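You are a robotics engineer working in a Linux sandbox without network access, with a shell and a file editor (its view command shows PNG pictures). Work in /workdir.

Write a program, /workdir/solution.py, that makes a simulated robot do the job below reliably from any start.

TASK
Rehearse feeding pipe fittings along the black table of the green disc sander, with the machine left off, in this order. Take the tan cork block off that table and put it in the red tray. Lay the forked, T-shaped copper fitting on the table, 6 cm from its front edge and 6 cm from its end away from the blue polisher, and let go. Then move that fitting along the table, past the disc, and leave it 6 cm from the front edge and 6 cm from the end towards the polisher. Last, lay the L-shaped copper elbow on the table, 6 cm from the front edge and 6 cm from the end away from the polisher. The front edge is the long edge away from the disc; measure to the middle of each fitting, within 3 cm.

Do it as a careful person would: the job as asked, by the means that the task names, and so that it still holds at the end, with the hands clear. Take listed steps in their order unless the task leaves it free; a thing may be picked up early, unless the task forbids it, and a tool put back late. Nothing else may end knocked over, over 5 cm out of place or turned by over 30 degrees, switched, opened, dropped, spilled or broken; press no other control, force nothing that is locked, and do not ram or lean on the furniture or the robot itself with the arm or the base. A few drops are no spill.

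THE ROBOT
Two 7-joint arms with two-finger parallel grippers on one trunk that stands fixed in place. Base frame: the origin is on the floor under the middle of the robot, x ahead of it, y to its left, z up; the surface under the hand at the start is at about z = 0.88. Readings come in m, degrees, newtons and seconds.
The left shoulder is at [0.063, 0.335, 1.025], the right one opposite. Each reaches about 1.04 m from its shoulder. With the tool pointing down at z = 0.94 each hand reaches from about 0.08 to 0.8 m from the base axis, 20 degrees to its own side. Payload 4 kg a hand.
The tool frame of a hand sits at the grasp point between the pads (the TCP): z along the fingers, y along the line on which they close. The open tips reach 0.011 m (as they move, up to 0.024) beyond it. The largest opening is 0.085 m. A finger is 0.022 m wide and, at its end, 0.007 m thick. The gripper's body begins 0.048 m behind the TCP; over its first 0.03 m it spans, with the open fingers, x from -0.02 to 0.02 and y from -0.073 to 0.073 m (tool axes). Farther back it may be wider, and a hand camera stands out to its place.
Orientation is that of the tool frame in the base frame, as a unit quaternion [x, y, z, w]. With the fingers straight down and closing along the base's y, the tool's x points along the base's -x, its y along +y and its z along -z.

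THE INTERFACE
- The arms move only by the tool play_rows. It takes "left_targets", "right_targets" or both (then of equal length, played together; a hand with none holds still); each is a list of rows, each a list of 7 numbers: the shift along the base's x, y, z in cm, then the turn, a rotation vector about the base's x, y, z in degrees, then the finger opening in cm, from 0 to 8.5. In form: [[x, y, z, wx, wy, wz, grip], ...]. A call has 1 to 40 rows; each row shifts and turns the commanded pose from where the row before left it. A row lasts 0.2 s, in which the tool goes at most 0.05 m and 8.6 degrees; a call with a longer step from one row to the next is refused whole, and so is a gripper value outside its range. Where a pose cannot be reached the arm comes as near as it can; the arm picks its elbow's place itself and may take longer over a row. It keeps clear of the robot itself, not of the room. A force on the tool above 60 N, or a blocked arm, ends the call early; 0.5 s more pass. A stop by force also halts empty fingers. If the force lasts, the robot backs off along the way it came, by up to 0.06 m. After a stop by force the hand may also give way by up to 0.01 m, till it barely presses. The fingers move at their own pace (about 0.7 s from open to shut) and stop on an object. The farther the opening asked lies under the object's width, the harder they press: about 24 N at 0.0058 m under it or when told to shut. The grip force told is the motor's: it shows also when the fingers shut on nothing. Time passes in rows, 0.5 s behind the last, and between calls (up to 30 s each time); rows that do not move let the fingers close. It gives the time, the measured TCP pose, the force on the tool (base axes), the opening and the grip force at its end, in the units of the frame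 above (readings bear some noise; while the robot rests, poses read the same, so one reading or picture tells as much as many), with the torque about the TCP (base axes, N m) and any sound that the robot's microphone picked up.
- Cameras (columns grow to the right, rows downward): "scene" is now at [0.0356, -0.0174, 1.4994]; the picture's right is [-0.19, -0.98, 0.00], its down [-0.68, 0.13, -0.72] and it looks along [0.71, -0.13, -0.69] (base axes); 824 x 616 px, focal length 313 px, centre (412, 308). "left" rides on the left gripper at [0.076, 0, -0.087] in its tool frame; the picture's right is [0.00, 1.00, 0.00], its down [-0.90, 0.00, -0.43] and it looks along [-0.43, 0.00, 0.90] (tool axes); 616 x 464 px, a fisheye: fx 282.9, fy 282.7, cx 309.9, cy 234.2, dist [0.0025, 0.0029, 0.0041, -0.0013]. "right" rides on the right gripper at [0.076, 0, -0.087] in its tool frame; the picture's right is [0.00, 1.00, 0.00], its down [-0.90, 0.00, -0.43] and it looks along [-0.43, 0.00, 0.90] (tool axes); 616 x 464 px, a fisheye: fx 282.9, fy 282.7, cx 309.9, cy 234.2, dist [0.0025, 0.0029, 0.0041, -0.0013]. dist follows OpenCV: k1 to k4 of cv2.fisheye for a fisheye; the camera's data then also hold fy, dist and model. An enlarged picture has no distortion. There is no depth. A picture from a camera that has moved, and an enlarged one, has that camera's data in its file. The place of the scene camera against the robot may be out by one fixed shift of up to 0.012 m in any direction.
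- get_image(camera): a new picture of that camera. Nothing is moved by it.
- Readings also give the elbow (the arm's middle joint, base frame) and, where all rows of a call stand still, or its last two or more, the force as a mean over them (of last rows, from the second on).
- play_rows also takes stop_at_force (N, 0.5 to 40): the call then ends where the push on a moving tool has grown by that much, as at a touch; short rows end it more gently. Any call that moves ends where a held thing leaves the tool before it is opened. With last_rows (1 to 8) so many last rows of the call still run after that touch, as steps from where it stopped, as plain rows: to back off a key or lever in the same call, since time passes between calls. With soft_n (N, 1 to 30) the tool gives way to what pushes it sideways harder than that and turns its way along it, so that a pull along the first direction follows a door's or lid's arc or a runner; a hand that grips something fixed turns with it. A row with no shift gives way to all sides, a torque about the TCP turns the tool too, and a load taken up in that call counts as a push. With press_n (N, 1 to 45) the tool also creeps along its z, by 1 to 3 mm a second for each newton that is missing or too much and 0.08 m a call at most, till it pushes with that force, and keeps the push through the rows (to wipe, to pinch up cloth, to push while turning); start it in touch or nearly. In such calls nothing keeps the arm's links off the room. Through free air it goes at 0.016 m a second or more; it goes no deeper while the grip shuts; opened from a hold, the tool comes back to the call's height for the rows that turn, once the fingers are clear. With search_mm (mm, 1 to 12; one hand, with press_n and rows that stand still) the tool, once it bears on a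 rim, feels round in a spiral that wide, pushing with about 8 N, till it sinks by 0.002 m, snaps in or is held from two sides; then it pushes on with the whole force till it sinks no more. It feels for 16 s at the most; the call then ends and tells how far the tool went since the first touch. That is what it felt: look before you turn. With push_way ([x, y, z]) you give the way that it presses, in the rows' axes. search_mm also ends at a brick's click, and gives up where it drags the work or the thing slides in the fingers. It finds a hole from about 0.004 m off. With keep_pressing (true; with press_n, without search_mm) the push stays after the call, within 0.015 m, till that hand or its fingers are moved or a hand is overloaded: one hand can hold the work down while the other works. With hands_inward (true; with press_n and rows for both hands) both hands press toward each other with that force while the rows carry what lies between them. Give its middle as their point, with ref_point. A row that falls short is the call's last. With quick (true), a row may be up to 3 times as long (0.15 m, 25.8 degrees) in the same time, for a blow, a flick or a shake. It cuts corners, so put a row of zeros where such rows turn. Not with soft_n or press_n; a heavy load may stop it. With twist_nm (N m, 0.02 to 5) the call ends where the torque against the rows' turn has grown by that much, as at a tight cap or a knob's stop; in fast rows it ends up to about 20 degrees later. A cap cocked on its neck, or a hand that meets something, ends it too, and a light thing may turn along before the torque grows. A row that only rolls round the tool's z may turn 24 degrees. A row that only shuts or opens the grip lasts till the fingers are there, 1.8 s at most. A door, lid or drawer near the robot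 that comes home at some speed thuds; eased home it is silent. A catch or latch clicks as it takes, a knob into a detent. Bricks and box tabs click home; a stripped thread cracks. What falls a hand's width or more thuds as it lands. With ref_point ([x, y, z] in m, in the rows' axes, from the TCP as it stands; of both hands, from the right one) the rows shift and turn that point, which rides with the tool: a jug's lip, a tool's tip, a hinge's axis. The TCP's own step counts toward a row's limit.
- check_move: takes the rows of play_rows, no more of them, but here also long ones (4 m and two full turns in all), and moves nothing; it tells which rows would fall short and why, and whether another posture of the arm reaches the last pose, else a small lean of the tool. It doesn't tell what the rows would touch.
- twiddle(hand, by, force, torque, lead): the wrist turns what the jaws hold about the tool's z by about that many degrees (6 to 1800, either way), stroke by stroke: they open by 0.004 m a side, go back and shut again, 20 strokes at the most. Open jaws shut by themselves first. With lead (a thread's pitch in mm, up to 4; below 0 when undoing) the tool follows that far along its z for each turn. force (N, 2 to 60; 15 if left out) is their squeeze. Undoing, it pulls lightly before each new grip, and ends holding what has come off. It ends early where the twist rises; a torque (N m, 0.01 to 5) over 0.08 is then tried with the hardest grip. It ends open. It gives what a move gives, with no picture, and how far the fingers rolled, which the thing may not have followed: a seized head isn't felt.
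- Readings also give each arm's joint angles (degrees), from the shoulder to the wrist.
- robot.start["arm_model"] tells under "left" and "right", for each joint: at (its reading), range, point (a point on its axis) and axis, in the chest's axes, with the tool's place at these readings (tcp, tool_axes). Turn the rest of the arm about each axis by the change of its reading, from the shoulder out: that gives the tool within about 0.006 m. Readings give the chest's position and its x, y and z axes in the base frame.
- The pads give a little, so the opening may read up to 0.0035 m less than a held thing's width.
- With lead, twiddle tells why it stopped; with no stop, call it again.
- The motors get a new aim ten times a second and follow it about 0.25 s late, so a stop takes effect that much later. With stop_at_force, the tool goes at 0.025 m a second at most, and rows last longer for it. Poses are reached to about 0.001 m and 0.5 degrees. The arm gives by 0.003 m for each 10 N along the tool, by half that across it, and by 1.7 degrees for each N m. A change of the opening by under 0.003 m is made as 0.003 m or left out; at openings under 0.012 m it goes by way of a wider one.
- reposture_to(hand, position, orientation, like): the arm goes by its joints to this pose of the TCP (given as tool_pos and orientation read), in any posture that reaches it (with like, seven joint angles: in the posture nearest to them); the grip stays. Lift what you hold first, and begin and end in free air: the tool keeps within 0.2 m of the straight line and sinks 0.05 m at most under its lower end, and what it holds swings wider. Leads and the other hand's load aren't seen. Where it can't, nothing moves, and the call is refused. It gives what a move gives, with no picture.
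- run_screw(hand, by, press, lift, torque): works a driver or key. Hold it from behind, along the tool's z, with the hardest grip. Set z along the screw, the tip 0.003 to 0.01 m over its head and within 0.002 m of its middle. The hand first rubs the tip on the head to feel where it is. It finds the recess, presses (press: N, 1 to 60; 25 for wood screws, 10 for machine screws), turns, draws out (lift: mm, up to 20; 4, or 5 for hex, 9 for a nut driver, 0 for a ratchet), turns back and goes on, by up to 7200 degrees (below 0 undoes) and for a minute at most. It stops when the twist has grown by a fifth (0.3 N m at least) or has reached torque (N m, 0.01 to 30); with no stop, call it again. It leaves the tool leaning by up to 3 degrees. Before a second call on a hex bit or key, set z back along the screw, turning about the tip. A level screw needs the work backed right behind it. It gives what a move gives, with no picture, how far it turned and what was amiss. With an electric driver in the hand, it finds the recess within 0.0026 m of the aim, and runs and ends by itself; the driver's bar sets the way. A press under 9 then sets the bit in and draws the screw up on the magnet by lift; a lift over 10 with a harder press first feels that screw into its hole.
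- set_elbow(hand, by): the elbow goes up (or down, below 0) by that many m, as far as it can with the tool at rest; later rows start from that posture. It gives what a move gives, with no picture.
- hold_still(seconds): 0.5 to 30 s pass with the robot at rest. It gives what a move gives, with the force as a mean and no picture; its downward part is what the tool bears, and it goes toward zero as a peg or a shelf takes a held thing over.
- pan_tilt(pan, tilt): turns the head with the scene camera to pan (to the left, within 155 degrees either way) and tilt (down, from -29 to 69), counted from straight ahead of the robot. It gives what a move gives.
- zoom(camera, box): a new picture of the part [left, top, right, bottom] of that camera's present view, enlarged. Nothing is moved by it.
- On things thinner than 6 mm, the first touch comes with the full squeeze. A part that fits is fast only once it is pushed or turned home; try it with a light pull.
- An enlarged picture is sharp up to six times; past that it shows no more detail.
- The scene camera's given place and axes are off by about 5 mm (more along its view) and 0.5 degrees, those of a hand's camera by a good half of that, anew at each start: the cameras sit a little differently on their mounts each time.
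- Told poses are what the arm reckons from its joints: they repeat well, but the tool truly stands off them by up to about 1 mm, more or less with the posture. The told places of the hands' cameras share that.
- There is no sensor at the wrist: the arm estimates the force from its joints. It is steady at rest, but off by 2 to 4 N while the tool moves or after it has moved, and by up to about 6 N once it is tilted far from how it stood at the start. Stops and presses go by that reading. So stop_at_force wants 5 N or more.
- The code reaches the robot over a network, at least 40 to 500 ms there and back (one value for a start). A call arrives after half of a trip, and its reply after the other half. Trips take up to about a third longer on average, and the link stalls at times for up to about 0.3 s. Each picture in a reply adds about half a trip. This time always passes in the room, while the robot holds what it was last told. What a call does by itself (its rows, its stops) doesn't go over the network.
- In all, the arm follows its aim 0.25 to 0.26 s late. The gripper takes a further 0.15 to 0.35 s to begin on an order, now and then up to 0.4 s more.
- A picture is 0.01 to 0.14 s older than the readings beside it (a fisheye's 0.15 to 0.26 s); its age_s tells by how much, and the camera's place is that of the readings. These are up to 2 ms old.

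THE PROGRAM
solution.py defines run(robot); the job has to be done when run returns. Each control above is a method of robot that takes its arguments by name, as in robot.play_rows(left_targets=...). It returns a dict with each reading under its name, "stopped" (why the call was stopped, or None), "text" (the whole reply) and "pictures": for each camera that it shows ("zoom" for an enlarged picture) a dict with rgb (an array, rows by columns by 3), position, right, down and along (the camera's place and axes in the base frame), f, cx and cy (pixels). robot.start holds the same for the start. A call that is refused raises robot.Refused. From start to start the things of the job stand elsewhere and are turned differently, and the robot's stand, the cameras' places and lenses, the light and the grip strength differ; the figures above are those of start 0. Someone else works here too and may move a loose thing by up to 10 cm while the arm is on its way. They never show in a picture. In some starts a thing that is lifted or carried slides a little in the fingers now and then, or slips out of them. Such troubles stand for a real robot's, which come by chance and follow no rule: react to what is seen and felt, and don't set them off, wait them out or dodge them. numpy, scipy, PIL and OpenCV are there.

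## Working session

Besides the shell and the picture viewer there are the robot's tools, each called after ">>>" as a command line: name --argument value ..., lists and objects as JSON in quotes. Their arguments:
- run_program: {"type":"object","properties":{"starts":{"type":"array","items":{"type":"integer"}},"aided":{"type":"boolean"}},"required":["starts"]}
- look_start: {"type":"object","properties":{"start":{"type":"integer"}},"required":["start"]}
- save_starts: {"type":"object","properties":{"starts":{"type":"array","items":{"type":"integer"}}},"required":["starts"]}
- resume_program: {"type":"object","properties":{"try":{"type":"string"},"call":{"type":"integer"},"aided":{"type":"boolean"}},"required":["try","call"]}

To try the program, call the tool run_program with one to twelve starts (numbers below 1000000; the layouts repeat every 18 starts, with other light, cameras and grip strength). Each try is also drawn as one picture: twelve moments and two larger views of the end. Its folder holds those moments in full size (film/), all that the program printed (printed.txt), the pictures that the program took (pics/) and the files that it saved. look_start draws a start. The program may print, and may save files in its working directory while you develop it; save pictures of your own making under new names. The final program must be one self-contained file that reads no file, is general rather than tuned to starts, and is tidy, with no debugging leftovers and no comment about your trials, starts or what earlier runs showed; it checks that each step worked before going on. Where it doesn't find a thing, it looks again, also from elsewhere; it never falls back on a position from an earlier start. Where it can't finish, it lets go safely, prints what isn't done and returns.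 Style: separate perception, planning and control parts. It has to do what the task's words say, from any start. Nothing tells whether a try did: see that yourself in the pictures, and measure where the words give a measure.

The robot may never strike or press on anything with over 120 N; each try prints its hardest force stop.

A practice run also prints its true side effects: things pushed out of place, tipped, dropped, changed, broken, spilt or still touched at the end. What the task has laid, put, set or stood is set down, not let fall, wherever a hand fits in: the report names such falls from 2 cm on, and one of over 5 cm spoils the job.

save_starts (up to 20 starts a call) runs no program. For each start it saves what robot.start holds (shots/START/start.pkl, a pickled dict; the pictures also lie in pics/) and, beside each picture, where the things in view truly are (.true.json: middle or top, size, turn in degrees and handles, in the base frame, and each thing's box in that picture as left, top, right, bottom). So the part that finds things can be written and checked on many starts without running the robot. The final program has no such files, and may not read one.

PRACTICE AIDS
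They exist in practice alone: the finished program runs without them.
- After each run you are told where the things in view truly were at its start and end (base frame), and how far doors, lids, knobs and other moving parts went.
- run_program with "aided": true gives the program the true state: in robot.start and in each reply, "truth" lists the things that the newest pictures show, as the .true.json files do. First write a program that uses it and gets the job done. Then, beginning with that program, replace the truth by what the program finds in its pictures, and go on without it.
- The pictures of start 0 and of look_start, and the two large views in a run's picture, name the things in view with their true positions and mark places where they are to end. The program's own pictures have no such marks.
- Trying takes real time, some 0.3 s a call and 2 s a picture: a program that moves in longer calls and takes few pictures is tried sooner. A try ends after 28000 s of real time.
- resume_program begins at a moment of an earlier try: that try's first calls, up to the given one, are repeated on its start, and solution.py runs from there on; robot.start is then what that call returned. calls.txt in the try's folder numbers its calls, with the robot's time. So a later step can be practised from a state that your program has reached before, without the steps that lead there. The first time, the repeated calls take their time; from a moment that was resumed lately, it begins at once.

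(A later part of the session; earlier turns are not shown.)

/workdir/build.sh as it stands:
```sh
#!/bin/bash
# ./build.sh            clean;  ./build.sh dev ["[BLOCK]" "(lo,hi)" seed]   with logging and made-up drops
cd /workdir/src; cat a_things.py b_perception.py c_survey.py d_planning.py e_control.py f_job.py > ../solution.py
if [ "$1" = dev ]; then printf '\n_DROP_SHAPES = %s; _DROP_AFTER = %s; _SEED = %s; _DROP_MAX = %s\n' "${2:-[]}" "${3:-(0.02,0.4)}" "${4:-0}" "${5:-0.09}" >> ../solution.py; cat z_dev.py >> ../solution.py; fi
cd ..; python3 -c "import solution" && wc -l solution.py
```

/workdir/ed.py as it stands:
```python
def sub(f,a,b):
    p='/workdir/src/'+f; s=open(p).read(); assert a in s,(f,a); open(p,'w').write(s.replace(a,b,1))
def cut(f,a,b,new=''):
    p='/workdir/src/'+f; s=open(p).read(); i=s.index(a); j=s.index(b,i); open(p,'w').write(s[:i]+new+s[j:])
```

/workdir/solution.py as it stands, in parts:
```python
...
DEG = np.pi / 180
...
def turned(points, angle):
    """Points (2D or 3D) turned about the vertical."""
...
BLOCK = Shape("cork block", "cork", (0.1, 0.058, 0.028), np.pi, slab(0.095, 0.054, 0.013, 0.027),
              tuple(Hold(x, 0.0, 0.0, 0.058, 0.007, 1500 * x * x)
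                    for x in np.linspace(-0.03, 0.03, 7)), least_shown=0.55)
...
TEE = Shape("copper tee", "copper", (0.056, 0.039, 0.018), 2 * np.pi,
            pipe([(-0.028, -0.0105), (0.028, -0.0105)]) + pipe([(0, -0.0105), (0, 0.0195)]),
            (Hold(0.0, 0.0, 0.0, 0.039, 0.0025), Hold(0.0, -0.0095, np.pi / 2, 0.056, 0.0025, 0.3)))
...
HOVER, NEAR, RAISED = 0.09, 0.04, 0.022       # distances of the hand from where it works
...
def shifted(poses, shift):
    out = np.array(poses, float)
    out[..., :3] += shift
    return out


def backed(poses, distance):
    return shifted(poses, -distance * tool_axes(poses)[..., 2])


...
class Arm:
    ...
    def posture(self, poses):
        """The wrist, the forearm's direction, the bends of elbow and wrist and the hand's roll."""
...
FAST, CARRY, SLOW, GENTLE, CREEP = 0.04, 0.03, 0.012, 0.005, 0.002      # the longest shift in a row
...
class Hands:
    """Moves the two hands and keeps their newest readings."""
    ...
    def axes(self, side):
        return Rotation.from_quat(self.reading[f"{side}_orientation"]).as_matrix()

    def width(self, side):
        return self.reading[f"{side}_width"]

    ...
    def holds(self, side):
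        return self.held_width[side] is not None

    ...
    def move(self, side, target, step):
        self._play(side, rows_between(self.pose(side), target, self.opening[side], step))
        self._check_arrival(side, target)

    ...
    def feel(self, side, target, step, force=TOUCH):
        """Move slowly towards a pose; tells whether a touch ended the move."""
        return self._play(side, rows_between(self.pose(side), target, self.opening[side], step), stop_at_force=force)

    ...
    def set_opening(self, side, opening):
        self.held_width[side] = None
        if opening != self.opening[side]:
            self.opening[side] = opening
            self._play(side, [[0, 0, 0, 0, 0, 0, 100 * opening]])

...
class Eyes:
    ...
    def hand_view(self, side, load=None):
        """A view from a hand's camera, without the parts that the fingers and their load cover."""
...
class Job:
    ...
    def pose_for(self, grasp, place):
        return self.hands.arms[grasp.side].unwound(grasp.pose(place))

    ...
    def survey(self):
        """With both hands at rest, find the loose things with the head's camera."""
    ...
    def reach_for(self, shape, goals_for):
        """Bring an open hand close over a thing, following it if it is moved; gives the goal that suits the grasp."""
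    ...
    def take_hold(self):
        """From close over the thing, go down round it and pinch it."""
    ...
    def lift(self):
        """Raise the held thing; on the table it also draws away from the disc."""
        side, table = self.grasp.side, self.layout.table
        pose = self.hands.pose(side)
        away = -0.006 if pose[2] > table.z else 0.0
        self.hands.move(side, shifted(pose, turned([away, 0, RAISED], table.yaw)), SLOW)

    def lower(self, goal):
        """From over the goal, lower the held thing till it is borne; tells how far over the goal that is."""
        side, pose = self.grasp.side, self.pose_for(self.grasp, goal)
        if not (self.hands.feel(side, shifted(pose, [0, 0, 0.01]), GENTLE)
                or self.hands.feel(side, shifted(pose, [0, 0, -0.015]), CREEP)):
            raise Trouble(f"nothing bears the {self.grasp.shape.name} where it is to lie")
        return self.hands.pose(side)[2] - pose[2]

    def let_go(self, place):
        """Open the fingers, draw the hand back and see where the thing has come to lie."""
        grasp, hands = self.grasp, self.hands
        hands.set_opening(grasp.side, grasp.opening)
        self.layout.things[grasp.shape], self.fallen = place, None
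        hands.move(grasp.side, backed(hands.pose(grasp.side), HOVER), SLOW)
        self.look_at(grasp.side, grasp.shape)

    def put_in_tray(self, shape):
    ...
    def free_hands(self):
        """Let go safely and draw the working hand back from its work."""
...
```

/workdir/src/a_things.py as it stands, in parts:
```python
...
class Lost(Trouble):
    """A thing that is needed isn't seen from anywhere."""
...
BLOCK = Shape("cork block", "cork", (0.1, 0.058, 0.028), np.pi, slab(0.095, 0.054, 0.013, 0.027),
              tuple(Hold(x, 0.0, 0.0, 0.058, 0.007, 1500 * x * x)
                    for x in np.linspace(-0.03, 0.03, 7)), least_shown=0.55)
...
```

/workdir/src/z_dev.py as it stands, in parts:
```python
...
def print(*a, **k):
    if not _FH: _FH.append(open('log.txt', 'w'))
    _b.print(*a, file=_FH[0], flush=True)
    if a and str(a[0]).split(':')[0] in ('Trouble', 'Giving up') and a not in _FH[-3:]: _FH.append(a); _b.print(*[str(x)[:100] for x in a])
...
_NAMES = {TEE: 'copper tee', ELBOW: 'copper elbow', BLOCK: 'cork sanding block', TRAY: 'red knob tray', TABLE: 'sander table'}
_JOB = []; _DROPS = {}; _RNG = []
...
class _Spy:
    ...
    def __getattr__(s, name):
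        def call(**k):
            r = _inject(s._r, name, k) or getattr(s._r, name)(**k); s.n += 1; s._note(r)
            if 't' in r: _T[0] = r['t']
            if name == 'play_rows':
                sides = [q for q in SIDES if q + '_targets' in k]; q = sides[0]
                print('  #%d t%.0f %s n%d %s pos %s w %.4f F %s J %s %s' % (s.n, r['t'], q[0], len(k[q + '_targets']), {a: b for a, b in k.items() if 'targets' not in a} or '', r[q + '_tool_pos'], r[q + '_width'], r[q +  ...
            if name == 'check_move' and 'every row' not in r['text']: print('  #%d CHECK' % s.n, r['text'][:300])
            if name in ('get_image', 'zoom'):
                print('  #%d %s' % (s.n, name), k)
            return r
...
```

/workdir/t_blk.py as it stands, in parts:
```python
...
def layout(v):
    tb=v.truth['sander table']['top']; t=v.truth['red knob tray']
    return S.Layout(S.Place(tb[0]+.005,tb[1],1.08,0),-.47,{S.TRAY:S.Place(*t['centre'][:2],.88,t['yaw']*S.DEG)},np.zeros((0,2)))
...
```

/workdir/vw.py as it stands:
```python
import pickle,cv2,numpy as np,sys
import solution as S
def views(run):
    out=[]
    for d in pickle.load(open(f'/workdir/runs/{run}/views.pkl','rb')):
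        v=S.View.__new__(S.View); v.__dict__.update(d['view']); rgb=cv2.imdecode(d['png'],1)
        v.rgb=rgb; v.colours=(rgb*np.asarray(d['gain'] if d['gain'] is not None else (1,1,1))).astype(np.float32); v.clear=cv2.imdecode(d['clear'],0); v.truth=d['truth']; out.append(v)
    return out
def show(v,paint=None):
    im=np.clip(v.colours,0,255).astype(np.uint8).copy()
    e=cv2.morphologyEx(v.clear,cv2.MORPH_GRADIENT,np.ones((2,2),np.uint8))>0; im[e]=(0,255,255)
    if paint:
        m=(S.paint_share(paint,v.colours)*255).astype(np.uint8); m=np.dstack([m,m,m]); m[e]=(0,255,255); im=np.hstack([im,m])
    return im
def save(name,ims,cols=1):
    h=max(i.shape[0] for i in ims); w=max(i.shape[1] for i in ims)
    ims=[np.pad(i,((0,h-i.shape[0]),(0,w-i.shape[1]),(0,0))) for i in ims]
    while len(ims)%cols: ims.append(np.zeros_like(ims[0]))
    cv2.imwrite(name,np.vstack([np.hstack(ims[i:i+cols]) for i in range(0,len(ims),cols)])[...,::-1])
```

View /tmp/a.png

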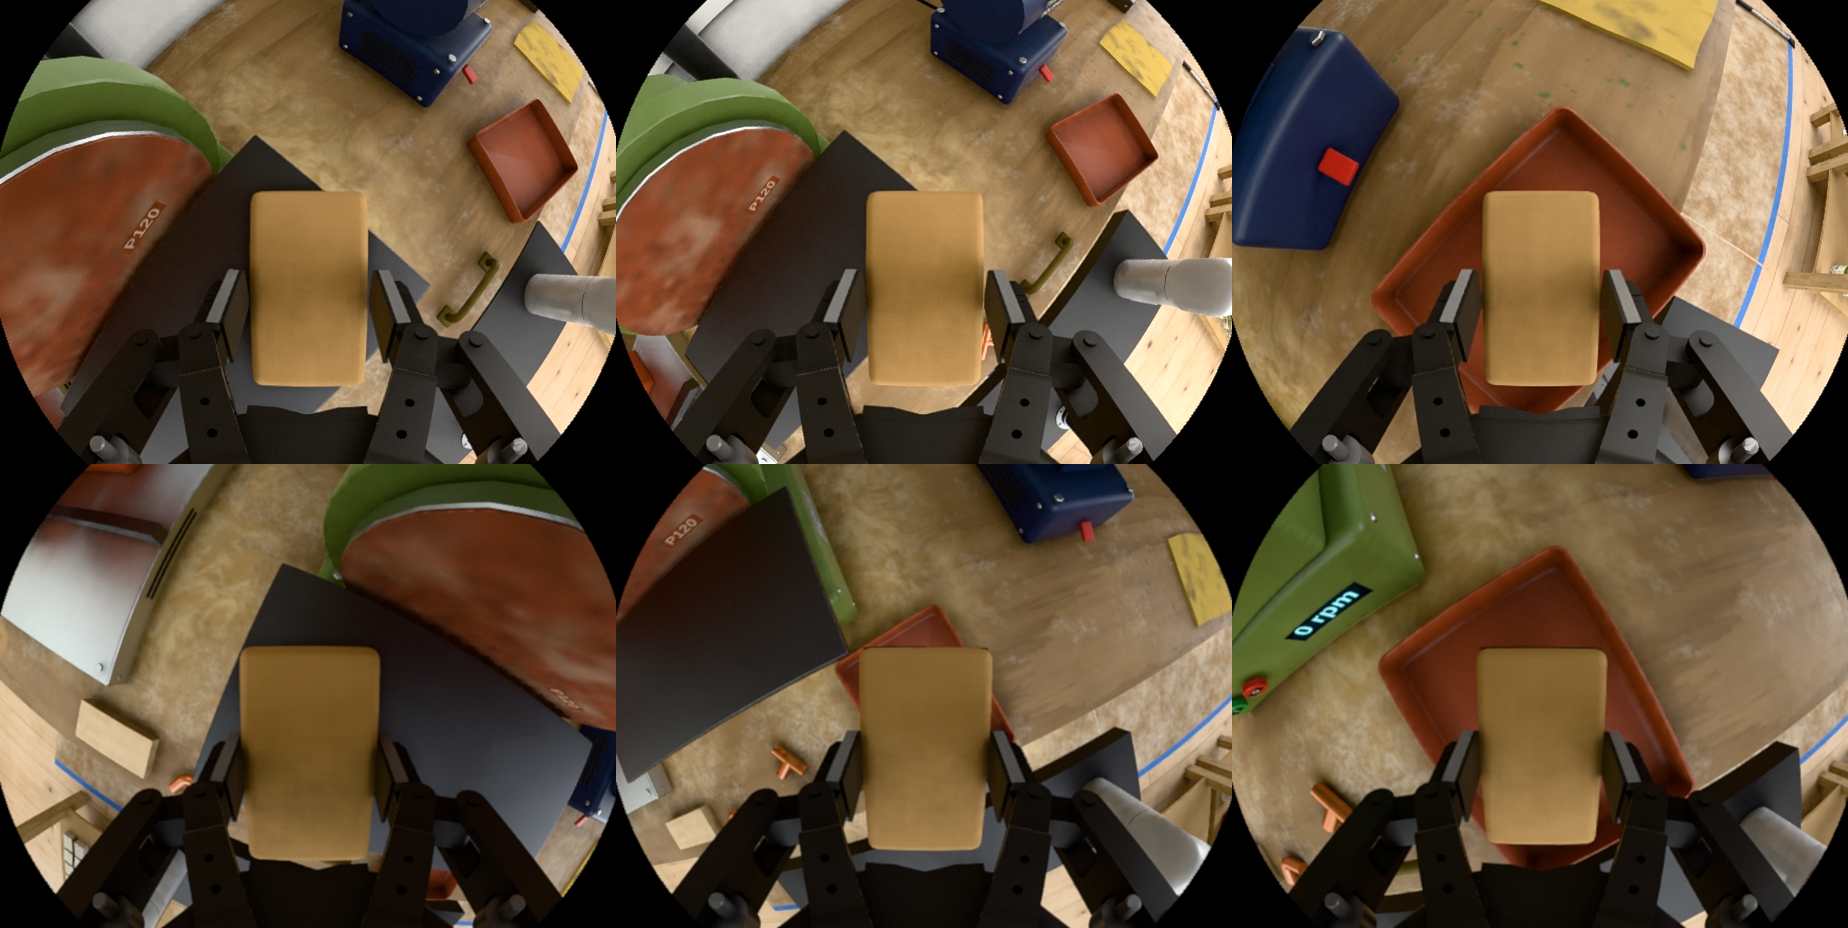

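```bash
cd /workdir && python3 - <<'EOF'
from ed import *
sub('a_things.py','0.058, 0.007, 1500','0.058, 0.003, 1500')
sub('z_dev.py',"pos %s w %.4f F %s J %s %s' %","pos %s w %.4f g%.0f F %s J %s %s' %")
sub('z_dev.py',"r[q + '_width'], r[q + '_ft_force']","r[q + '_width'], r[q + '_grip_force'], r[q + '_ft_force']")
EOF
cat > trace.txt <<'EOF'

# trace of the held thing in the tool frame
_pl = Hands._play
def _play(self, side, rows, **options):
    if not self.holds(side) or options: return _pl(self, side, rows, **options)
    r = _pl(self, side, rows, **options)
    _JOB[0].eyes.hand_view(side)
    t = _TRUTH[_NAMES[_JOB[0].grasp.shape]]
    c = np.array(t['centre']) - np.array(self.reading[side + '_tool_pos'])
    print('    HELD', (1e3 * c @ self.axes(side)).round(1), 'dz %.1f' % (1e3 * c[2]), t.get('tilt'), self.reading[side + '_grip_force'])
    return r
Hands._play = _play
_ds = Job.do_step
def _dstep(self, n):
    if n > 0: raise Lost('enough')
    _ds(self, n)
Job.do_step = _dstep
Job.wind_up = lambda self: None
EOF
./build.sh dev && cat trace.txt >> solution.py
```

```text
1333 solution.py
```

>>> run_program --starts '[108,121,15,103,129]' --aided true

```text
start 108: the program ran to its end; ended at 152 s after 81 calls; force stops 0; side effects: none; picture: runs/018_start108/film.png
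truly, at the start (base frame, m): cork sanding block middle [0.611, 0.119, 1.094], turned 132.0 degrees; red knob tray middle [0.497, -0.351, 0.897], turned -109.0 degrees; copper tee middle [0.388, 0.061, 0.889], turned -34.0 degrees; sander table top [0.61, 0.15, 1.08], turned -90.0 degrees; copper elbow middle [0.399, 0.161, 0.889], turned -157.0 degrees; dull salvaged pull middle [0.409, -0.056, 0.9], turned -92.0 degrees; sanding disc middle [0.701, 0.15, 1.1], turned to 0.0 degrees (shut 0.0, open 360.0); disc sander stop button middle [0.603, 0.188, 0.93], slid to -0.0 (shut 0.0, open 0.003); disc sander start button middle [0.603, 0.232, 0.93], slid to -0.0 (shut 0.0, open 0.003)
truly, at the end (base frame, m): cork sanding block middle [0.496, -0.35, 0.898], turned 116.0 degrees; red knob tray middle [0.497, -0.351, 0.897], turned -109.0 degrees; copper tee middle [0.388, 0.061, 0.889], turned -34.0 degrees; sander table top [0.61, 0.15, 1.08], turned -90.0 degrees; copper elbow middle [0.399, 0.161, 0.889], turned -157.0 degrees; polisher switch middle [0.605, -0.32, 0.933], turned to -25.0 degrees (shut -25.0, open 25.0); dull salvaged pull middle [0.409, -0.056, 0.9], turned -92.0 degrees; polishing mop middle [0.71, -0.485, 1.07], turned to 0.0 degrees (shut 0.0, open 360.0); clamps drawer middle [0.531, -0.3, 0.682], slid to 0.0 (shut 0.0, open 0.306); tan tack cloth middle [0.482, -0.647, 0.883], its own corners [[0.389, -0.736, 0.883], [0.566, -0.741, 0.883], [0.573, -0.564, 0.883], [0.396, -0.559, 0.884]], 100% lying open
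truly, parts that move: sanding disc turns from 0 (shut) to 360 (open) degrees: 0 at the start, 0 to 0 on the way, 0 at the end; disc sander stop button slides from 0 (shut) to 3 (open) mm: -0 at the start, -0 to -0 on the way, -0 at the end; disc sander start button slides from 0 (shut) to 3 (open) mm: -0 at the start, -0 to -0 on the way, -0 at the end; polisher switch turns from -25 (shut) to 25 (open) degrees: -25 at the start, -25 to -25 on the way, -25 at the end; polishing mop turns from 0 (shut) to 360 (open) degrees: 0 at the start, 0 to 0 on the way, 0 at the end; clamps drawer slides from 0 (shut) to 306 (open) mm: 0 at the start, 0 to 0 on the way, 0 at the end
Trouble: the cork block doesn't go into the tray
Giving up: enough

start 121: the program ran to its end; ended at 67 s after 36 calls; force stops 0; side effects: none; picture: runs/018_start121/film.png
truly, at the start (base frame, m): cork sanding block middle [0.543, 0.125, 1.094], turned -158.0 degrees; red knob tray middle [0.424, -0.075, 0.897], turned 8.0 degrees; copper tee middle [0.42, 0.148, 0.889], turned 32.0 degrees; sander table top [0.56, 0.1, 1.08], turned -90.0 degrees; copper elbow middle [0.368, 0.301, 0.889], turned 62.0 degrees; sanding disc middle [0.651, 0.1, 1.1], turned to 0.0 degrees (shut 0.0, open 360.0); dull salvaged pull middle [0.359, 0.096, 0.9], turned -92.0 degrees; disc sander start button middle [0.553, 0.182, 0.93], slid to -0.0 (shut 0.0, open 0.003); disc sander stop button middle [0.553, 0.138, 0.93], slid to -0.0 (shut 0.0, open 0.003); oak offcut middle [0.378, 0.443, 0.891], turned -89.0 degrees
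truly, at the end (base frame, m): cork sanding block middle [0.422, -0.078, 0.898], turned -113.0 degrees; red knob tray middle [0.424, -0.075, 0.897], turned 8.0 degrees; copper tee middle [0.42, 0.148, 0.889], turned 32.0 degrees; sander table top [0.56, 0.1, 1.08], turned -90.0 degrees; copper elbow middle [0.368, 0.301, 0.889], turned 62.0 degrees; dull salvaged pull middle [0.359, 0.096, 0.9], turned -92.0 degrees; disc sander stop button middle [0.553, 0.138, 0.93], slid to -0.0 (shut 0.0, open 0.003); polisher switch middle [0.555, -0.37, 0.933], turned to -25.0 degrees (shut -25.0, open 25.0); sanding disc middle [0.651, 0.1, 1.1], turned to 0.0 degrees (shut 0.0, open 360.0); disc sander start button middle [0.553, 0.182, 0.93], slid to -0.0 (shut 0.0, open 0.003); tan tack cloth middle [0.432, -0.697, 0.883], its own corners [[0.339, -0.786, 0.883], [0.516, -0.791, 0.883], [0.523, -0.614, 0.883], [0.346, -0.609, 0.884]], 100% lying open; clamps drawer middle [0.481, -0.35, 0.682], slid to 0.0 (shut 0.0, open 0.306)
truly, parts that move: sanding disc turns from 0 (shut) to 360 (open) degrees: 0 at the start, 0 to 0 on the way, 0 at the end; disc sander start button slides from 0 (shut) to 3 (open) mm: -0 at the start, -0 to -0 on the way, -0 at the end; disc sander stop button slides from 0 (shut) to 3 (open) mm: -0 at the start, -0 to -0 on the way, -0 at the end; polisher switch turns from -25 (shut) to 25 (open) degrees: -25 at the start, -25 to -25 on the way, -25 at the end; clamps drawer slides from 0 (shut) to 306 (open) mm: 0 at the start, 0 to 0 on the way, 0 at the end
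Giving up: enough

start 15: the program ran to its end; ended at 70 s after 35 calls; force stops 0; side effects: none; picture: runs/018_start15/film.png
truly, at the start (base frame, m): cork sanding block middle [0.503, -0.051, 1.094], turned -49.0 degrees; red knob tray middle [0.344, -0.417, 0.897], turned 72.0 degrees; copper tee middle [0.3, -0.029, 0.889], turned 120.0 degrees; sander table top [0.51, 0.05, 1.08], turned -90.0 degrees; copper elbow middle [0.397, 0.225, 0.889], turned 134.0 degrees; sanding disc middle [0.601, 0.05, 1.1], turned to 0.0 degrees (shut 0.0, open 360.0); dull salvaged pull middle [0.309, -0.174, 0.9], turned -92.0 degrees; disc sander start button middle [0.503, 0.132, 0.93], slid to -0.0 (shut 0.0, open 0.003); disc sander stop button middle [0.503, 0.088, 0.93], slid to -0.0 (shut 0.0, open 0.003); oak offcut middle [0.328, 0.393, 0.891], turned -89.0 degrees
truly, at the end (base frame, m): cork sanding block middle [0.343, -0.416, 0.898], turned -63.0 degrees; red knob tray middle [0.344, -0.417, 0.897], turned 72.0 degrees; copper tee middle [0.3, -0.029, 0.889], turned 120.0 degrees; sander table top [0.51, 0.05, 1.08], turned -90.0 degrees; copper elbow middle [0.397, 0.225, 0.889], turned 134.0 degrees; polisher switch middle [0.505, -0.42, 0.933], turned to -25.0 degrees (shut -25.0, open 25.0); dull salvaged pull middle [0.309, -0.174, 0.9], turned -92.0 degrees; clamps drawer middle [0.431, -0.4, 0.682], slid to 0.0 (shut 0.0, open 0.306); polishing mop middle [0.61, -0.585, 1.07], turned to 0.0 degrees (shut 0.0, open 360.0); tan tack cloth middle [0.382, -0.747, 0.883], its own corners [[0.289, -0.836, 0.883], [0.466, -0.841, 0.883], [0.473, -0.664, 0.883], [0.296, -0.659, 0.884]], 100% lying open
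truly, parts that move: sanding disc turns from 0 (shut) to 360 (open) degrees: 0 at the start, 0 to 0 on the way, 0 at the end; disc sander start button slides from 0 (shut) to 3 (open) mm: -0 at the start, -0 to -0 on the way, -0 at the end; disc sander stop button slides from 0 (shut) to 3 (open) mm: -0 at the start, -0 to -0 on the way, -0 at the end; hinge borer head slides from 0 (shut) to 60 (open) mm: -0 at the start, -0 to -0 on the way, -0 at the end; hinge borer cup bit turns from 0 (shut) to 360 (open) degrees: 0 at the start, 0 to 0 on the way, 0 at the end; hinge borer switch turns from -25 (shut) to 25 (open) degrees: -25 at the start, -25 to -25 on the way, -25 at the end; polisher switch turns from -25 (shut) to 25 (open) degrees: -25 at the start, -25 to -25 on the way, -25 at the end; polishing mop turns from 0 (shut) to 360 (open) degrees: 0 at the start, 0 to 0 on the way, 0 at the end
Giving up: enough

start 103: the program ran to its end; ended at 63 s after 36 calls; force stops 0; side effects: none; picture: runs/018_start103/film.png
truly, at the start (base frame, m): cork sanding block middle [0.543, 0.125, 1.094], turned -158.0 degrees; red knob tray middle [0.424, -0.075, 0.897], turned 8.0 degrees; copper tee middle [0.42, 0.148, 0.889], turned 32.0 degrees; sander table top [0.56, 0.1, 1.08], turned -90.0 degrees; copper elbow middle [0.368, 0.301, 0.889], turned 62.0 degrees; polisher switch middle [0.555, -0.37, 0.933], turned to -25.0 degrees (shut -25.0, open 25.0); polishing mop middle [0.66, -0.535, 1.07], turned to 0.0 degrees (shut 0.0, open 360.0); dull salvaged pull middle [0.359, 0.096, 0.9], turned -92.0 degrees; sanding disc middle [0.651, 0.1, 1.1], turned to 0.0 degrees (shut 0.0, open 360.0); disc sander start button middle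 [0.553, 0.182, 0.93], slid to -0.0 (shut 0.0, open 0.003); disc sander stop button middle [0.553, 0.138, 0.93], slid to -0.0 (shut 0.0, open 0.003); oak offcut middle [0.378, 0.443, 0.891], turned -89.0 degrees; tan tack cloth middle [0.432, -0.697, 0.883], its own corners [[0.339, -0.786, 0.883], [0.516, -0.791, 0.883], [0.523, -0.614, 0.883], [0.346, -0.609, 0.884]], 100% lying open
truly, at the end (base frame, m): cork sanding block middle [0.421, -0.077, 0.898], turned -113.0 degrees; red knob tray middle [0.424, -0.075, 0.897], turned 8.0 degrees; copper tee middle [0.42, 0.148, 0.889], turned 32.0 degrees; sander table top [0.56, 0.1, 1.08], turned -90.0 degrees; copper elbow middle [0.368, 0.301, 0.889], turned 62.0 degrees; dull salvaged pull middle [0.359, 0.096, 0.9], turned -92.0 degrees; disc sander stop button middle [0.553, 0.138, 0.93], slid to -0.0 (shut 0.0, open 0.003); polisher switch middle [0.555, -0.37, 0.933], turned to -25.0 degrees (shut -25.0, open 25.0); sanding disc middle [0.651, 0.1, 1.1], turned to 0.0 degrees (shut 0.0, open 360.0); disc sander start button middle [0.553, 0.182, 0.93], slid to -0.0 (shut 0.0, open 0.003); tan tack cloth middle [0.432, -0.697, 0.883], its own corners [[0.339, -0.786, 0.883], [0.516, -0.791, 0.883], [0.523, -0.614, 0.883], [0.346, -0.609, 0.884]], 100% lying open; clamps drawer middle [0.481, -0.35, 0.682], slid to 0.0 (shut 0.0, open 0.306)
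truly, parts that move: polisher switch turns from -25 (shut) to 25 (open) degrees: -25 at the start, -25 to -25 on the way, -25 at the end; polishing mop turns from 0 (shut) to 360 (open) degrees: 0 at the start, 0 to 0 on the way, 0 at the end; sanding disc turns from 0 (shut) to 360 (open) degrees: 0 at the start, 0 to 0 on the way, 0 at the end; disc sander start button slides from 0 (shut) to 3 (open) mm: -0 at the start, -0 to -0 on the way, -0 at the end; disc sander stop button slides from 0 (shut) to 3 (open) mm: -0 at the start, -0 to -0 on the way, -0 at the end; clamps drawer slides from 0 (shut) to 306 (open) mm: 0 at the start, 0 to 0 on the way, 0 at the end
Giving up: enough

start 129: the program ran to its end; ended at 68 s after 37 calls; force stops 0; side effects: none; picture: runs/018_start129/film.png
truly, at the start (base frame, m): cork sanding block middle [0.614, -0.003, 1.094], turned 8.0 degrees; red knob tray middle [0.468, -0.296, 0.897], turned -90.0 degrees; copper tee middle [0.488, 0.048, 0.889], turned -22.0 degrees; sander table top [0.61, 0.05, 1.08], turned -90.0 degrees; copper elbow middle [0.513, 0.26, 0.889], turned -133.0 degrees; dull salvaged pull middle [0.409, -0.017, 0.9], turned -92.0 degrees; sanding disc middle [0.701, 0.05, 1.1], turned to 0.0 degrees (shut 0.0, open 360.0); disc sander start button middle [0.603, 0.132, 0.93], slid to -0.0 (shut 0.0, open 0.003); disc sander stop button middle [0.603, 0.088, 0.93], slid to -0.0 (shut 0.0, open 0.003); oak offcut middle [0.428, 0.393, 0.891], turned -89.0 degrees
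truly, at the end (base frame, m): cork sanding block middle [0.467, -0.299, 0.898], turned 47.0 degrees; red knob tray middle [0.468, -0.296, 0.897], turned -89.0 degrees; copper tee middle [0.488, 0.048, 0.889], turned -22.0 degrees; sander table top [0.61, 0.05, 1.08], turned -90.0 degrees; copper elbow middle [0.513, 0.26, 0.889], turned -133.0 degrees; polisher switch middle [0.605, -0.42, 0.933], turned to -25.0 degrees (shut -25.0, open 25.0); dull salvaged pull middle [0.409, -0.017, 0.9], turned -92.0 degrees; clamps drawer middle [0.531, -0.4, 0.682], slid to 0.0 (shut 0.0, open 0.306); polishing mop middle [0.71, -0.585, 1.07], turned to 0.0 degrees (shut 0.0, open 360.0); oak offcut middle [0.428, 0.393, 0.891], turned -89.0 degrees; tan tack cloth middle [0.482, -0.747, 0.883], its own corners [[0.389, -0.836, 0.883], [0.566, -0.841, 0.883], [0.573, -0.664, 0.883], [0.396, -0.659, 0.884]], 100% lying open; disc sander stop button middle [0.603, 0.088, 0.93], slid to -0.0 (shut 0.0, open 0.003)
truly, parts that move: sanding disc turns from 0 (shut) to 360 (open) degrees: 0 at the start, 0 to 0 on the way, 0 at the end; disc sander start button slides from 0 (shut) to 3 (open) mm: -0 at the start, -0 to -0 on the way, -0 at the end; disc sander stop button slides from 0 (shut) to 3 (open) mm: -0 at the start, -0 to -0 on the way, -0 at the end; polisher switch turns from -25 (shut) to 25 (open) degrees: -25 at the start, -25 to -25 on the way, -25 at the end; polishing mop turns from 0 (shut) to 360 (open) degrees: 0 at the start, 0 to 0 on the way, 0 at the end; clamps drawer slides from 0 (shut) to 306 (open) mm: 0 at the start, 0 to 0 on the way, 0 at the end
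Giving up: enough
```

```bash
cd /workdir && for r in 108 121 15 103 129; do echo == $r; grep "PLAN\|HELD\|Trouble\|w 0.05" runs/018_start$r/log.txt | sed 's/J \[[^]]*\]//; s/{.stop_at_force.: \([0-9]*\).0}/f\1/' | cut -c1-100; done
```

```text
== 108
    PLAN left cork block hold -0.010 0.000 w 0.058 pitch 30 goal 0.509 -0.348 116
  #20 t54 l n1  pos [0.6154, 0.1105, 1.1054] w 0.0580 g38 F [1.9, 1.6, 1.4]  
  #21 t56 l n4  pos [0.609, 0.1102, 1.1268] w 0.0580 g39 F [1.2, 1.7, 1.6]  
    HELD [-13.8  -0.1   5.6] dz -11.8 0 39.2
  #24 t59 l n5  pos [0.5585, 0.1101, 1.1897] w 0.0580 g39 F [0.6, 1.7, 0.2]  
    HELD [-13.5  -0.5   5.7] dz -11.7 0 38.6
  #26 t64 l n19  pos [0.462, -0.354, 1.0194] w 0.0580 g39 F [-0.5, 1.5, 1.7]  
    HELD [-14.4   0.1   7.2] dz -13.4 3 38.7
  #28 t67 l n5  pos [0.512, -0.3535, 0.9749] w 0.0580 g39 F [-0.6, 2.2, 1.2]  
    HELD [-14.6  -0.1   6.5] dz -12.9 3 38.6
  #32 t71 l n4  pos [0.467, -0.3734, 0.974] w 0.0580 g38 F [0.7, 2.8, 1.4]  
    HELD [-14.2  -1.    6.9] dz -13.0 3 38.3
  #36 t74 l n4  pos [0.4989, -0.3595, 0.9749] w 0.0580 g38 F [-0.3, 2.6, 2.2]  
    HELD [-13.8   0.1   6.9] dz -12.9 3 38.1
  #40 t78 l n4  pos [0.467, -0.3749, 0.9747] w 0.0580 g38 F [1.2, 2.5, 1.5]  
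    HELD [-14.    0.1   6.6] dz -12.7 3 37.6
Trouble: the cork block doesn't go into the tray
  #43 t81 l n4  pos [0.4672, -0.3756, 0.9956] w 0.0580 g39 F [0.8, 3.7, 2.1]  
    HELD [-14.2  -0.9   6.4] dz -12.6 3 38.6
  #46 t88 l n20  pos [0.5058, 0.1114, 1.1907] w 0.0580 g39 F [1.3, 2.2, 0.7]  
    HELD [-15.   -0.1   8.3] dz -14.7 6 38.6
  #48 t91 l n7  pos [0.6146, 0.1094, 1.1269] w 0.0580 g38 F [0.0, 2.0, 2.5]  
    HELD [-15.   -0.1   8.5] dz -14.9 7 38.1
  #50 t93 l n3 f7 pos [0.6154, 0.1096, 1.1152] w 0.0580 g38 F [0.8, 2.3, 2.1]  
  #51 t95 l n13 f7 pos [0.6155, 0.1097, 1.1143] w 0.0580 g38 F [0.5, 2.1, 1.8]  STOP stopped in row 
    PLAN left cork block hold 0.000 0.000 w 0.058 pitch 30 goal 0.509 -0.348 116
  #65 t128 l n1  pos [0.6063, 0.1176, 1.1067] w 0.0580 g39 F [0.2, 0.7, 3.4]  
  #66 t129 l n4  pos [0.6, 0.1172, 1.1279] w 0.0580 g38 F [0.6, -0.2, 1.1]  
    HELD [-5.8 -0.6 11.6] dz -12.9 0 38.4
  #69 t133 l n5  pos [0.5499, 0.1174, 1.1906] w 0.0580 g39 F [0.9, 1.2, 2.3]  
    HELD [-14.5  -0.5  27. ] dz -30.6 7 39.2
  #71 t138 l n19  pos [0.4564, -0.3451, 1.0188] w 0.0580 g37 F [0.6, 1.8, 1.2]  
    HELD [-16.   -0.3  29.8] dz -33.8 7 37.2
  #73 t141 l n5  pos [0.5075, -0.3443, 0.9732] w 0.0580 g38 F [0.5, 1.4, 0.9]  
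    HELD [-15.9   0.   29.1] dz -33.2 7 37.6
  #76 t144 l n4  pos [0.496, -0.3506, 0.9651] w 0.0580 g37 F [1.3, 1.2, 0.3]  
    HELD [-16.3  -0.8  30. ] dz -34.1 7 37.0
  #78 t147 l n10 f7 pos [0.4963, -0.3507, 0.9321] w 0.0580 g37 F [1.1, 1.4, 3.5]  STOP stopped in ro
== 121
    PLAN left cork block hold 0.000 0.000 w 0.058 pitch 20 goal 0.425 -0.076 66
  #20 t48 l n1  pos [0.5417, 0.1239, 1.1042] w 0.0580 g40 F [-1.3, -1.5, -0.7]  
  #21 t49 l n4  pos [0.5359, 0.1237, 1.1268] w 0.0585 g41 F [0.2, -0.2, -4.2]  
    HELD [-8.2  0.4 28.7] dz -29.8 2 40.8
  #24 t52 l n7  pos [0.4253, 0.1239, 1.1898] w 0.0585 g40 F [0.3, 1.4, -2.3]  
    HELD [-7.8  0.8 28.9] dz -29.8 2 40.5
  #26 t56 l n13  pos [0.374, -0.0785, 1.0192] w 0.0585 g41 F [0.1, 0.5, 0.4]  
    HELD [-7.7 -0.  29.3] dz -30.2 2 41.2
  #28 t58 l n5  pos [0.4236, -0.0782, 0.9738] w 0.0585 g40 F [-0.5, -1.4, -0.2]  
    HELD [-7.8  0.3 28.9] dz -29.8 2 39.9
  #31 t60 l n3  pos [0.4206, -0.0788, 0.9644] w 0.0585 g41 F [0.8, -1.2, -1.7]  
    HELD [-7.9  0.4 28.4] dz -29.4 2 41.0
  #33 t63 l n10 f7 pos [0.4208, -0.0795, 0.9293] w 0.0585 g41 F [0.3, 0.3, -0.4]  STOP stopped in ro
== 15
    PLAN left cork block hold -0.010 0.000 w 0.058 pitch 30 goal 0.339 -0.414 117
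  #20 t49 l n1  pos [0.508, -0.0563, 1.1049] w 0.0580 g36 F [-0.6, -0.9, 2.5]  
  #21 t50 l n4  pos [0.5018, -0.0566, 1.1272] w 0.0580 g37 F [1.6, -1.1, 0.1]  
    HELD [-12.   -0.1   6. ] dz -11.2 0 36.8
  #24 t53 l n5  pos [0.4519, -0.0562, 1.1902] w 0.0580 g37 F [0.9, -0.3, 0.5]  
    HELD [-12.4  -0.4   5.8] dz -11.2 0 36.8
  #26 t58 l n17  pos [0.3426, -0.4194, 0.9734] w 0.0580 g37 F [1.0, 0.7, 0.8]  
    HELD [-12.1   0.3   6.1] dz -11.4 0 36.7
  #29 t60 l n3  pos [0.3465, -0.4209, 0.9652] w 0.0580 g37 F [0.1, -0.2, 1.8]  
    HELD [-11.5   0.4   6.3] dz -11.2 0 36.7
  #31 t63 l n10 f7 pos [0.3462, -0.4223, 0.9182] w 0.0580 g37 F [1.2, -0.9, 2.2]  
  #32 t65 l n12 f7 pos [0.3467, -0.4222, 0.9088] w 0.0580 g37 F [0.5, -0.2, 2.0]  STOP stopped in ro
== 103
    PLAN left cork block hold 0.000 0.000 w 0.058 pitch 20 goal 0.429 -0.069 66
  #20 t46 l n1  pos [0.5418, 0.1244, 1.1063] w 0.0580 g20 F [0.7, -0.6, -0.1]  
  #21 t47 l n4  pos [0.5362, 0.1243, 1.1286] w 0.0580 g20 F [0.3, 0.4, -0.9]  
    HELD [-4.8 -0.3 15.9] dz -16.6 2 20.5
  #24 t50 l n7  pos [0.4256, 0.1242, 1.1895] w 0.0580 g21 F [2.4, 0.7, -1.2]  
    HELD [-4.1 -0.2 16.1] dz -16.5 2 20.6
  #26 t53 l n13  pos [0.3782, -0.0722, 1.0191] w 0.0580 g21 F [-0.2, 1.7, 0.4]  
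    HELD [-6.6  0.3 22.2] dz -23.1 5 20.8
  #28 t55 l n5  pos [0.4295, -0.0716, 0.9739] w 0.0580 g21 F [-1.1, 0.3, -0.2]  
    HELD [-6.6 -0.3 23. ] dz -23.9 5 20.7
  #31 t56 l n4  pos [0.4197, -0.0789, 0.9639] w 0.0580 g21 F [2.1, 0.2, 0.1]  
    HELD [-6.4 -0.4 23.1] dz -23.9 5 20.7
  #33 t59 l n9 f7 pos [0.4212, -0.0785, 0.9254] w 0.0580 g21 F [0.8, -0.2, -1.0]  STOP stopped in ro
== 129
    PLAN right cork block hold 0.000 0.000 w 0.058 pitch 20 goal 0.471 -0.289 407
  #20 t48 r n1  pos [0.6121, -0.0049, 1.1057] w 0.0580 g22 F [0.0, 2.6, -0.5]  
  #21 t50 r n4  pos [0.6062, -0.0045, 1.1274] w 0.0580 g23 F [1.7, 2.5, -0.8]  
    HELD [-2.2  0.7 11.3] dz -11.4 0 22.6
  #24 t52 r n5  pos [0.5559, -0.0045, 1.1726] w 0.0580 g23 F [0.4, 2.5, 0.0]  
    HELD [-1.9 -0.2 11.6] dz -11.6 0 22.6
  #26 t56 r n13  pos [0.4694, -0.2907, 1.1396] w 0.0580 g22 F [-1.4, 3.7, -0.3]  
    HELD [-3.5  0.1 16.4] dz -16.6 2 22.5
  #28 t58 r n8  pos [0.4685, -0.29, 0.9734] w 0.0580 g23 F [-1.1, 2.2, 0.0]  
    HELD [-4.   0.4 16. ] dz -16.4 2 23.1
  #31 t60 r n4  pos [0.4658, -0.3007, 0.964] w 0.0580 g23 F [0.3, 3.0, -0.4]  
    HELD [-3.9 -0.3 16.7] dz -17.0 2 23.0
  #33 t62 r n9 f7 pos [0.4655, -0.2997, 0.9191] w 0.0580 g23 F [0.5, 2.1, 0.4]  
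  #34 t64 r n13 f7 pos [0.4664, -0.3, 0.9144] w 0.0580 g23 F [-0.8, 2.3, 1.0]  STOP stopped in row 6
```

```bash
cd /workdir && cat > exp.txt <<'EOF'

def _held(job, side, shape, tag):
    job.robot.get_image(camera=side)
    t = _TRUTH[_NAMES[shape]]
    c = np.array(t['centre']) - np.array(job.hands.reading[side + '_tool_pos'])
    return '%.0f/%s' % (1e3 * c[2], t.get('tilt'))
def _dstep(self, n):
    hands = self.hands
    def trial(shape, pitch, squeeze):
        global PITCHES
        PITCHES = np.array([pitch]) * DEG
        self.reach_for(shape, lambda p: [p])
        side = self.grasp.side; src = self.layout.things[shape]
        if squeeze:
            pose = self.pose_for(self.grasp, src); hands.move(side, backed(pose, NEAR - 0.005), SLOW); hands.feel(side, pose, GENTLE)
            hands.set_opening(side, self.grasp.hold.width - squeeze); hands.held_width[side] = hands.width(side)
        else: self.take_hold()
        self.lift(); out = [_held(self, side, shape, '')]
        base = shifted(hands.pose(side), [0, 0, 0.045])
        hands.move(side, base, CARRY); out.append(_held(self, side, shape, ''))
        sg = -np.sign(hands.arms[side].posture(base)[4])
        for k in range(6):
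            p = base.copy()
            if k % 2 == 0: p[:3] += [0, 0.08, 0.03]; p[3] += sg * 50 * DEG; p[4:] = turned(p[4:], sg * 50 * DEG)
            hands.move(side, p, CARRY); out.append(_held(self, side, shape, ''))
        _b.print(shape.name, pitch, squeeze, 'g%.0f' % hands.reading[side + '_grip_force'], ' '.join(out))
        hands.move(side, shifted(self.pose_for(self.grasp, src), [0, 0, RAISED + .015]), SLOW); self.lower(src); self.let_go(src)
    trial(TEE, 20, 0)
    global PITCHES
    PITCHES = np.array([-30, -15, 0, 10, 20, 30, 40, 50, 60]) * DEG
    self.put_in_tray(BLOCK)
    for pitch, squeeze in ((20, 0), (0, 0), (20, 0.003), (0, 0), (20, 0)):
        try: trial(BLOCK, pitch, squeeze)
        except Trouble as t: _b.print(t); self.free_hands(); self.survey()
    raise Lost('enough')
Job.do_step = _dstep
Job.wind_up = lambda self: None
EOF
./build.sh dev && cat exp.txt >> solution.py && sed -i 's/^    global PITCHES\n    PITCHES//' solution.py && python3 -c "import solution"
```

```text
1333 solution.py
```

>>> run_program --starts '[103,129]' --aided true

```text
start 103: the program ran to its end; ended at 330 s after 193 calls; force stops 0; side effects: none; picture: runs/019_start103/film.png
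truly, at the start (base frame, m): cork sanding block middle [0.543, 0.125, 1.094], turned -158.0 degrees; red knob tray middle [0.424, -0.075, 0.897], turned 8.0 degrees; copper tee middle [0.42, 0.148, 0.889], turned 32.0 degrees; sander table top [0.56, 0.1, 1.08], turned -90.0 degrees; copper elbow middle [0.368, 0.301, 0.889], turned 62.0 degrees; polisher switch middle [0.555, -0.37, 0.933], turned to -25.0 degrees (shut -25.0, open 25.0); polishing mop middle [0.66, -0.535, 1.07], turned to 0.0 degrees (shut 0.0, open 360.0); dull salvaged pull middle [0.359, 0.096, 0.9], turned -92.0 degrees; sanding disc middle [0.651, 0.1, 1.1], turned to 0.0 degrees (shut 0.0, open 360.0); disc sander start button middle [0.553, 0.182, 0.93], slid to -0.0 (shut 0.0, open 0.003); disc sander stop button middle [0.553, 0.138, 0.93], slid to -0.0 (shut 0.0, open 0.003); oak offcut middle [0.378, 0.443, 0.891], turned -89.0 degrees; tan tack cloth middle [0.432, -0.697, 0.883], its own corners [[0.339, -0.786, 0.883], [0.516, -0.791, 0.883], [0.523, -0.614, 0.883], [0.346, -0.609, 0.884]], 100% lying open
truly, at the end (base frame, m): cork sanding block middle [0.448, -0.052, 0.913], turned -73.0 degrees; red knob tray middle [0.425, -0.075, 0.897], turned 8.0 degrees; copper tee middle [0.42, 0.149, 0.889], turned 33.0 degrees; sander table top [0.56, 0.1, 1.08], turned -90.0 degrees; copper elbow middle [0.368, 0.301, 0.889], turned 62.0 degrees; oak offcut middle [0.378, 0.443, 0.891], turned -89.0 degrees; tan tack cloth middle [0.432, -0.697, 0.883], its own corners [[0.339, -0.786, 0.883], [0.516, -0.791, 0.883], [0.523, -0.614, 0.883], [0.346, -0.609, 0.884]], 100% lying open
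truly, parts that move: polisher switch turns from -25 (shut) to 25 (open) degrees: -25 at the start, -25 to -25 on the way, -25 at the end; polishing mop turns from 0 (shut) to 360 (open) degrees: 0 at the start, 0 to 0 on the way, 0 at the end; sanding disc turns from 0 (shut) to 360 (open) degrees: 0 at the start, 0 to 0 on the way, 0 at the end; disc sander start button slides from 0 (shut) to 3 (open) mm: -0 at the start, -0 to -0 on the way, -0 at the end; disc sander stop button slides from 0 (shut) to 3 (open) mm: -0 at the start, -0 to -0 on the way, -0 at the end; spanners drawer slides from 0 (shut) to 306 (open) mm: 0 at the start, 0 to 0 on the way, 0 at the end; clamps drawer slides from 0 (shut) to 306 (open) mm: 0 at the start, 0 to 0 on the way, 0 at the end
copper tee 20 0 g21 -19/0 -19/0 -19/0 -18/0 -19/0 -19/0 -19/0 -18/1
cork block 20 0 g21 -13/0 -12/0 -13/0 -13/0 -12/0 -12/0 -12/0 -18/2
cork block 0 0 g21 -31/0 -30/0 -31/0 -30/0 -31/0 -30/0 -30/0 -30/0
cork block 20 0.003 g5 -12/0 -12/0 -11/0 -12/0 -12/0 -11/0 -16/2 -15/2
the left hand was stopped: stopped in row 11 (left hand): the arm was blocked (hand on something outside); the commanded pose is now the measured one
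the cork block isn't seen where it was
Giving up: enough

start 129: the program ran to its end; ended at 349 s after 219 calls; force stops 0; side effects: none; picture: runs/019_start129/film.png
truly, at the start (base frame, m): cork sanding block middle [0.614, -0.003, 1.094], turned 8.0 degrees; red knob tray middle [0.468, -0.296, 0.897], turned -90.0 degrees; copper tee middle [0.488, 0.048, 0.889], turned -22.0 degrees; sander table top [0.61, 0.05, 1.08], turned -90.0 degrees; copper elbow middle [0.513, 0.26, 0.889], turned -133.0 degrees; dull salvaged pull middle [0.409, -0.017, 0.9], turned -92.0 degrees; sanding disc middle [0.701, 0.05, 1.1], turned to 0.0 degrees (shut 0.0, open 360.0); disc sander start button middle [0.603, 0.132, 0.93], slid to -0.0 (shut 0.0, open 0.003); disc sander stop button middle [0.603, 0.088, 0.93], slid to -0.0 (shut 0.0, open 0.003); oak offcut middle [0.428, 0.393, 0.891], turned -89.0 degrees
truly, at the end (base frame, m): cork sanding block middle [0.474, -0.293, 0.898], turned -26.0 degrees; red knob tray middle [0.469, -0.296, 0.897], turned -90.0 degrees; copper tee middle [0.487, 0.047, 0.889], turned -29.0 degrees; sander table top [0.61, 0.05, 1.08], turned -90.0 degrees; copper elbow middle [0.513, 0.26, 0.889], turned -133.0 degrees; polisher switch middle [0.605, -0.42, 0.933], turned to -25.0 degrees (shut -25.0, open 25.0); dull salvaged pull middle [0.409, -0.017, 0.9], turned -92.0 degrees; clamps drawer middle [0.531, -0.4, 0.682], slid to 0.0 (shut 0.0, open 0.306); oak offcut middle [0.428, 0.393, 0.891], turned -89.0 degrees; disc sander stop button middle [0.603, 0.088, 0.93], slid to -0.0 (shut 0.0, open 0.003); polishing mop middle [0.71, -0.585, 1.07], turned to 0.0 degrees (shut 0.0, open 360.0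); sanding disc middle [0.701, 0.05, 1.1], turned to 0.0 degrees (shut 0.0, open 360.0); disc sander start button middle [0.603, 0.132, 0.93], slid to -0.0 (shut 0.0, open 0.003)
truly, parts that move: sanding disc turns from 0 (shut) to 360 (open) degrees: 0 at the start, 0 to 0 on the way, 0 at the end; disc sander start button slides from 0 (shut) to 3 (open) mm: -0 at the start, -0 to -0 on the way, -0 at the end; disc sander stop button slides from 0 (shut) to 3 (open) mm: -0 at the start, -0 to -0 on the way, -0 at the end; spanners drawer slides from 0 (shut) to 306 (open) mm: 0 at the start, 0 to 0 on the way, 0 at the end; polisher switch turns from -25 (shut) to 25 (open) degrees: -25 at the start, -25 to -25 on the way, -25 at the end; clamps drawer slides from 0 (shut) to 306 (open) mm: 0 at the start, 0 to 0 on the way, 0 at the end; polishing mop turns from 0 (shut) to 360 (open) degrees: 0 at the start, 0 to 0 on the way, 0 at the end
copper tee 20 0 g23 -15/0 -15/0 -16/0 -16/5 -16/5 -16/5 -15/5 -16/7
cork block 20 0 g22 -12/0 -12/0 -12/0 -12/0 -12/0 -12/0 -12/0 -12/0
cork block 0 0 g23 -9/0 -8/0 -9/0 -16/1 -22/2 -23/2 -22/2 -23/1
cork block 20 0.003 g18 -11/0 -11/0 -11/0 -15/2 -14/1 -15/1 -15/1 -15/1
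cork block 0 0 g23 -8/0 -11/3 -10/3 -11/3 -10/3 -10/2 -10/3 -10/3
cork block 20 0 g22 -11/0 -12/0 -12/0 -12/0 -12/0 -12/0 -12/0 -11/0
Giving up: enough
```

```bash
cd /workdir && grep "SEE hand red" runs/018_start108/log.txt; ./build.sh dev; python3 - <<'EOF'
from vw import *
V=[v for v in views('018_start108') if v.fisheye is not None]
ims=[show(v,'red') for v in V if v.clear[250,310]==0]
print(len(ims)); save('/tmp/a.png',ims[:4],2)
EOF
grep -h "SEE hand red" runs/0*/log.txt | awk '{e=sqrt($12*$12+$13*$13); print int(e), $10, $15}' | sort -n | tail -15 | tr '\n' ';'
```

```text
    SEE hand red tray z0.880 (0.465 -0.368 160) score 0.77 err -32 -17 yaw 89 (true [0.497, -0.351, 0.897] tilt 0)
    SEE hand red tray z0.880 (0.496 -0.355 71) score 0.91 err -1 -4 yaw -0 (true [0.497, -0.351, 0.897] tilt 0)
    SEE hand red tray z0.880 (0.465 -0.369 160) score 0.85 err -32 -18 yaw 89 (true [0.497, -0.351, 0.897] tilt 0)
    SEE hand red tray z0.880 (0.496 -0.355 71) score 0.91 err -1 -4 yaw -0 (true [0.497, -0.351, 0.897] tilt 0)
    SEE hand red tray z0.880 (0.498 -0.354 71) score 0.90 err 1 -3 yaw -0 (true [0.497, -0.351, 0.897] tilt 0)
1333 solution.py
5
4 0.96 -1;4 0.96 -1;4 0.96 0;4 0.97 -0;4 0.97 0;5 0.87 -0;5 0.91 0;5 0.92 0;5 0.93 -0;5 0.94 0;6 0.95 1;7 0.89 -1;7 0.94 -1;36 0.77 89;36 0.85 89;
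```

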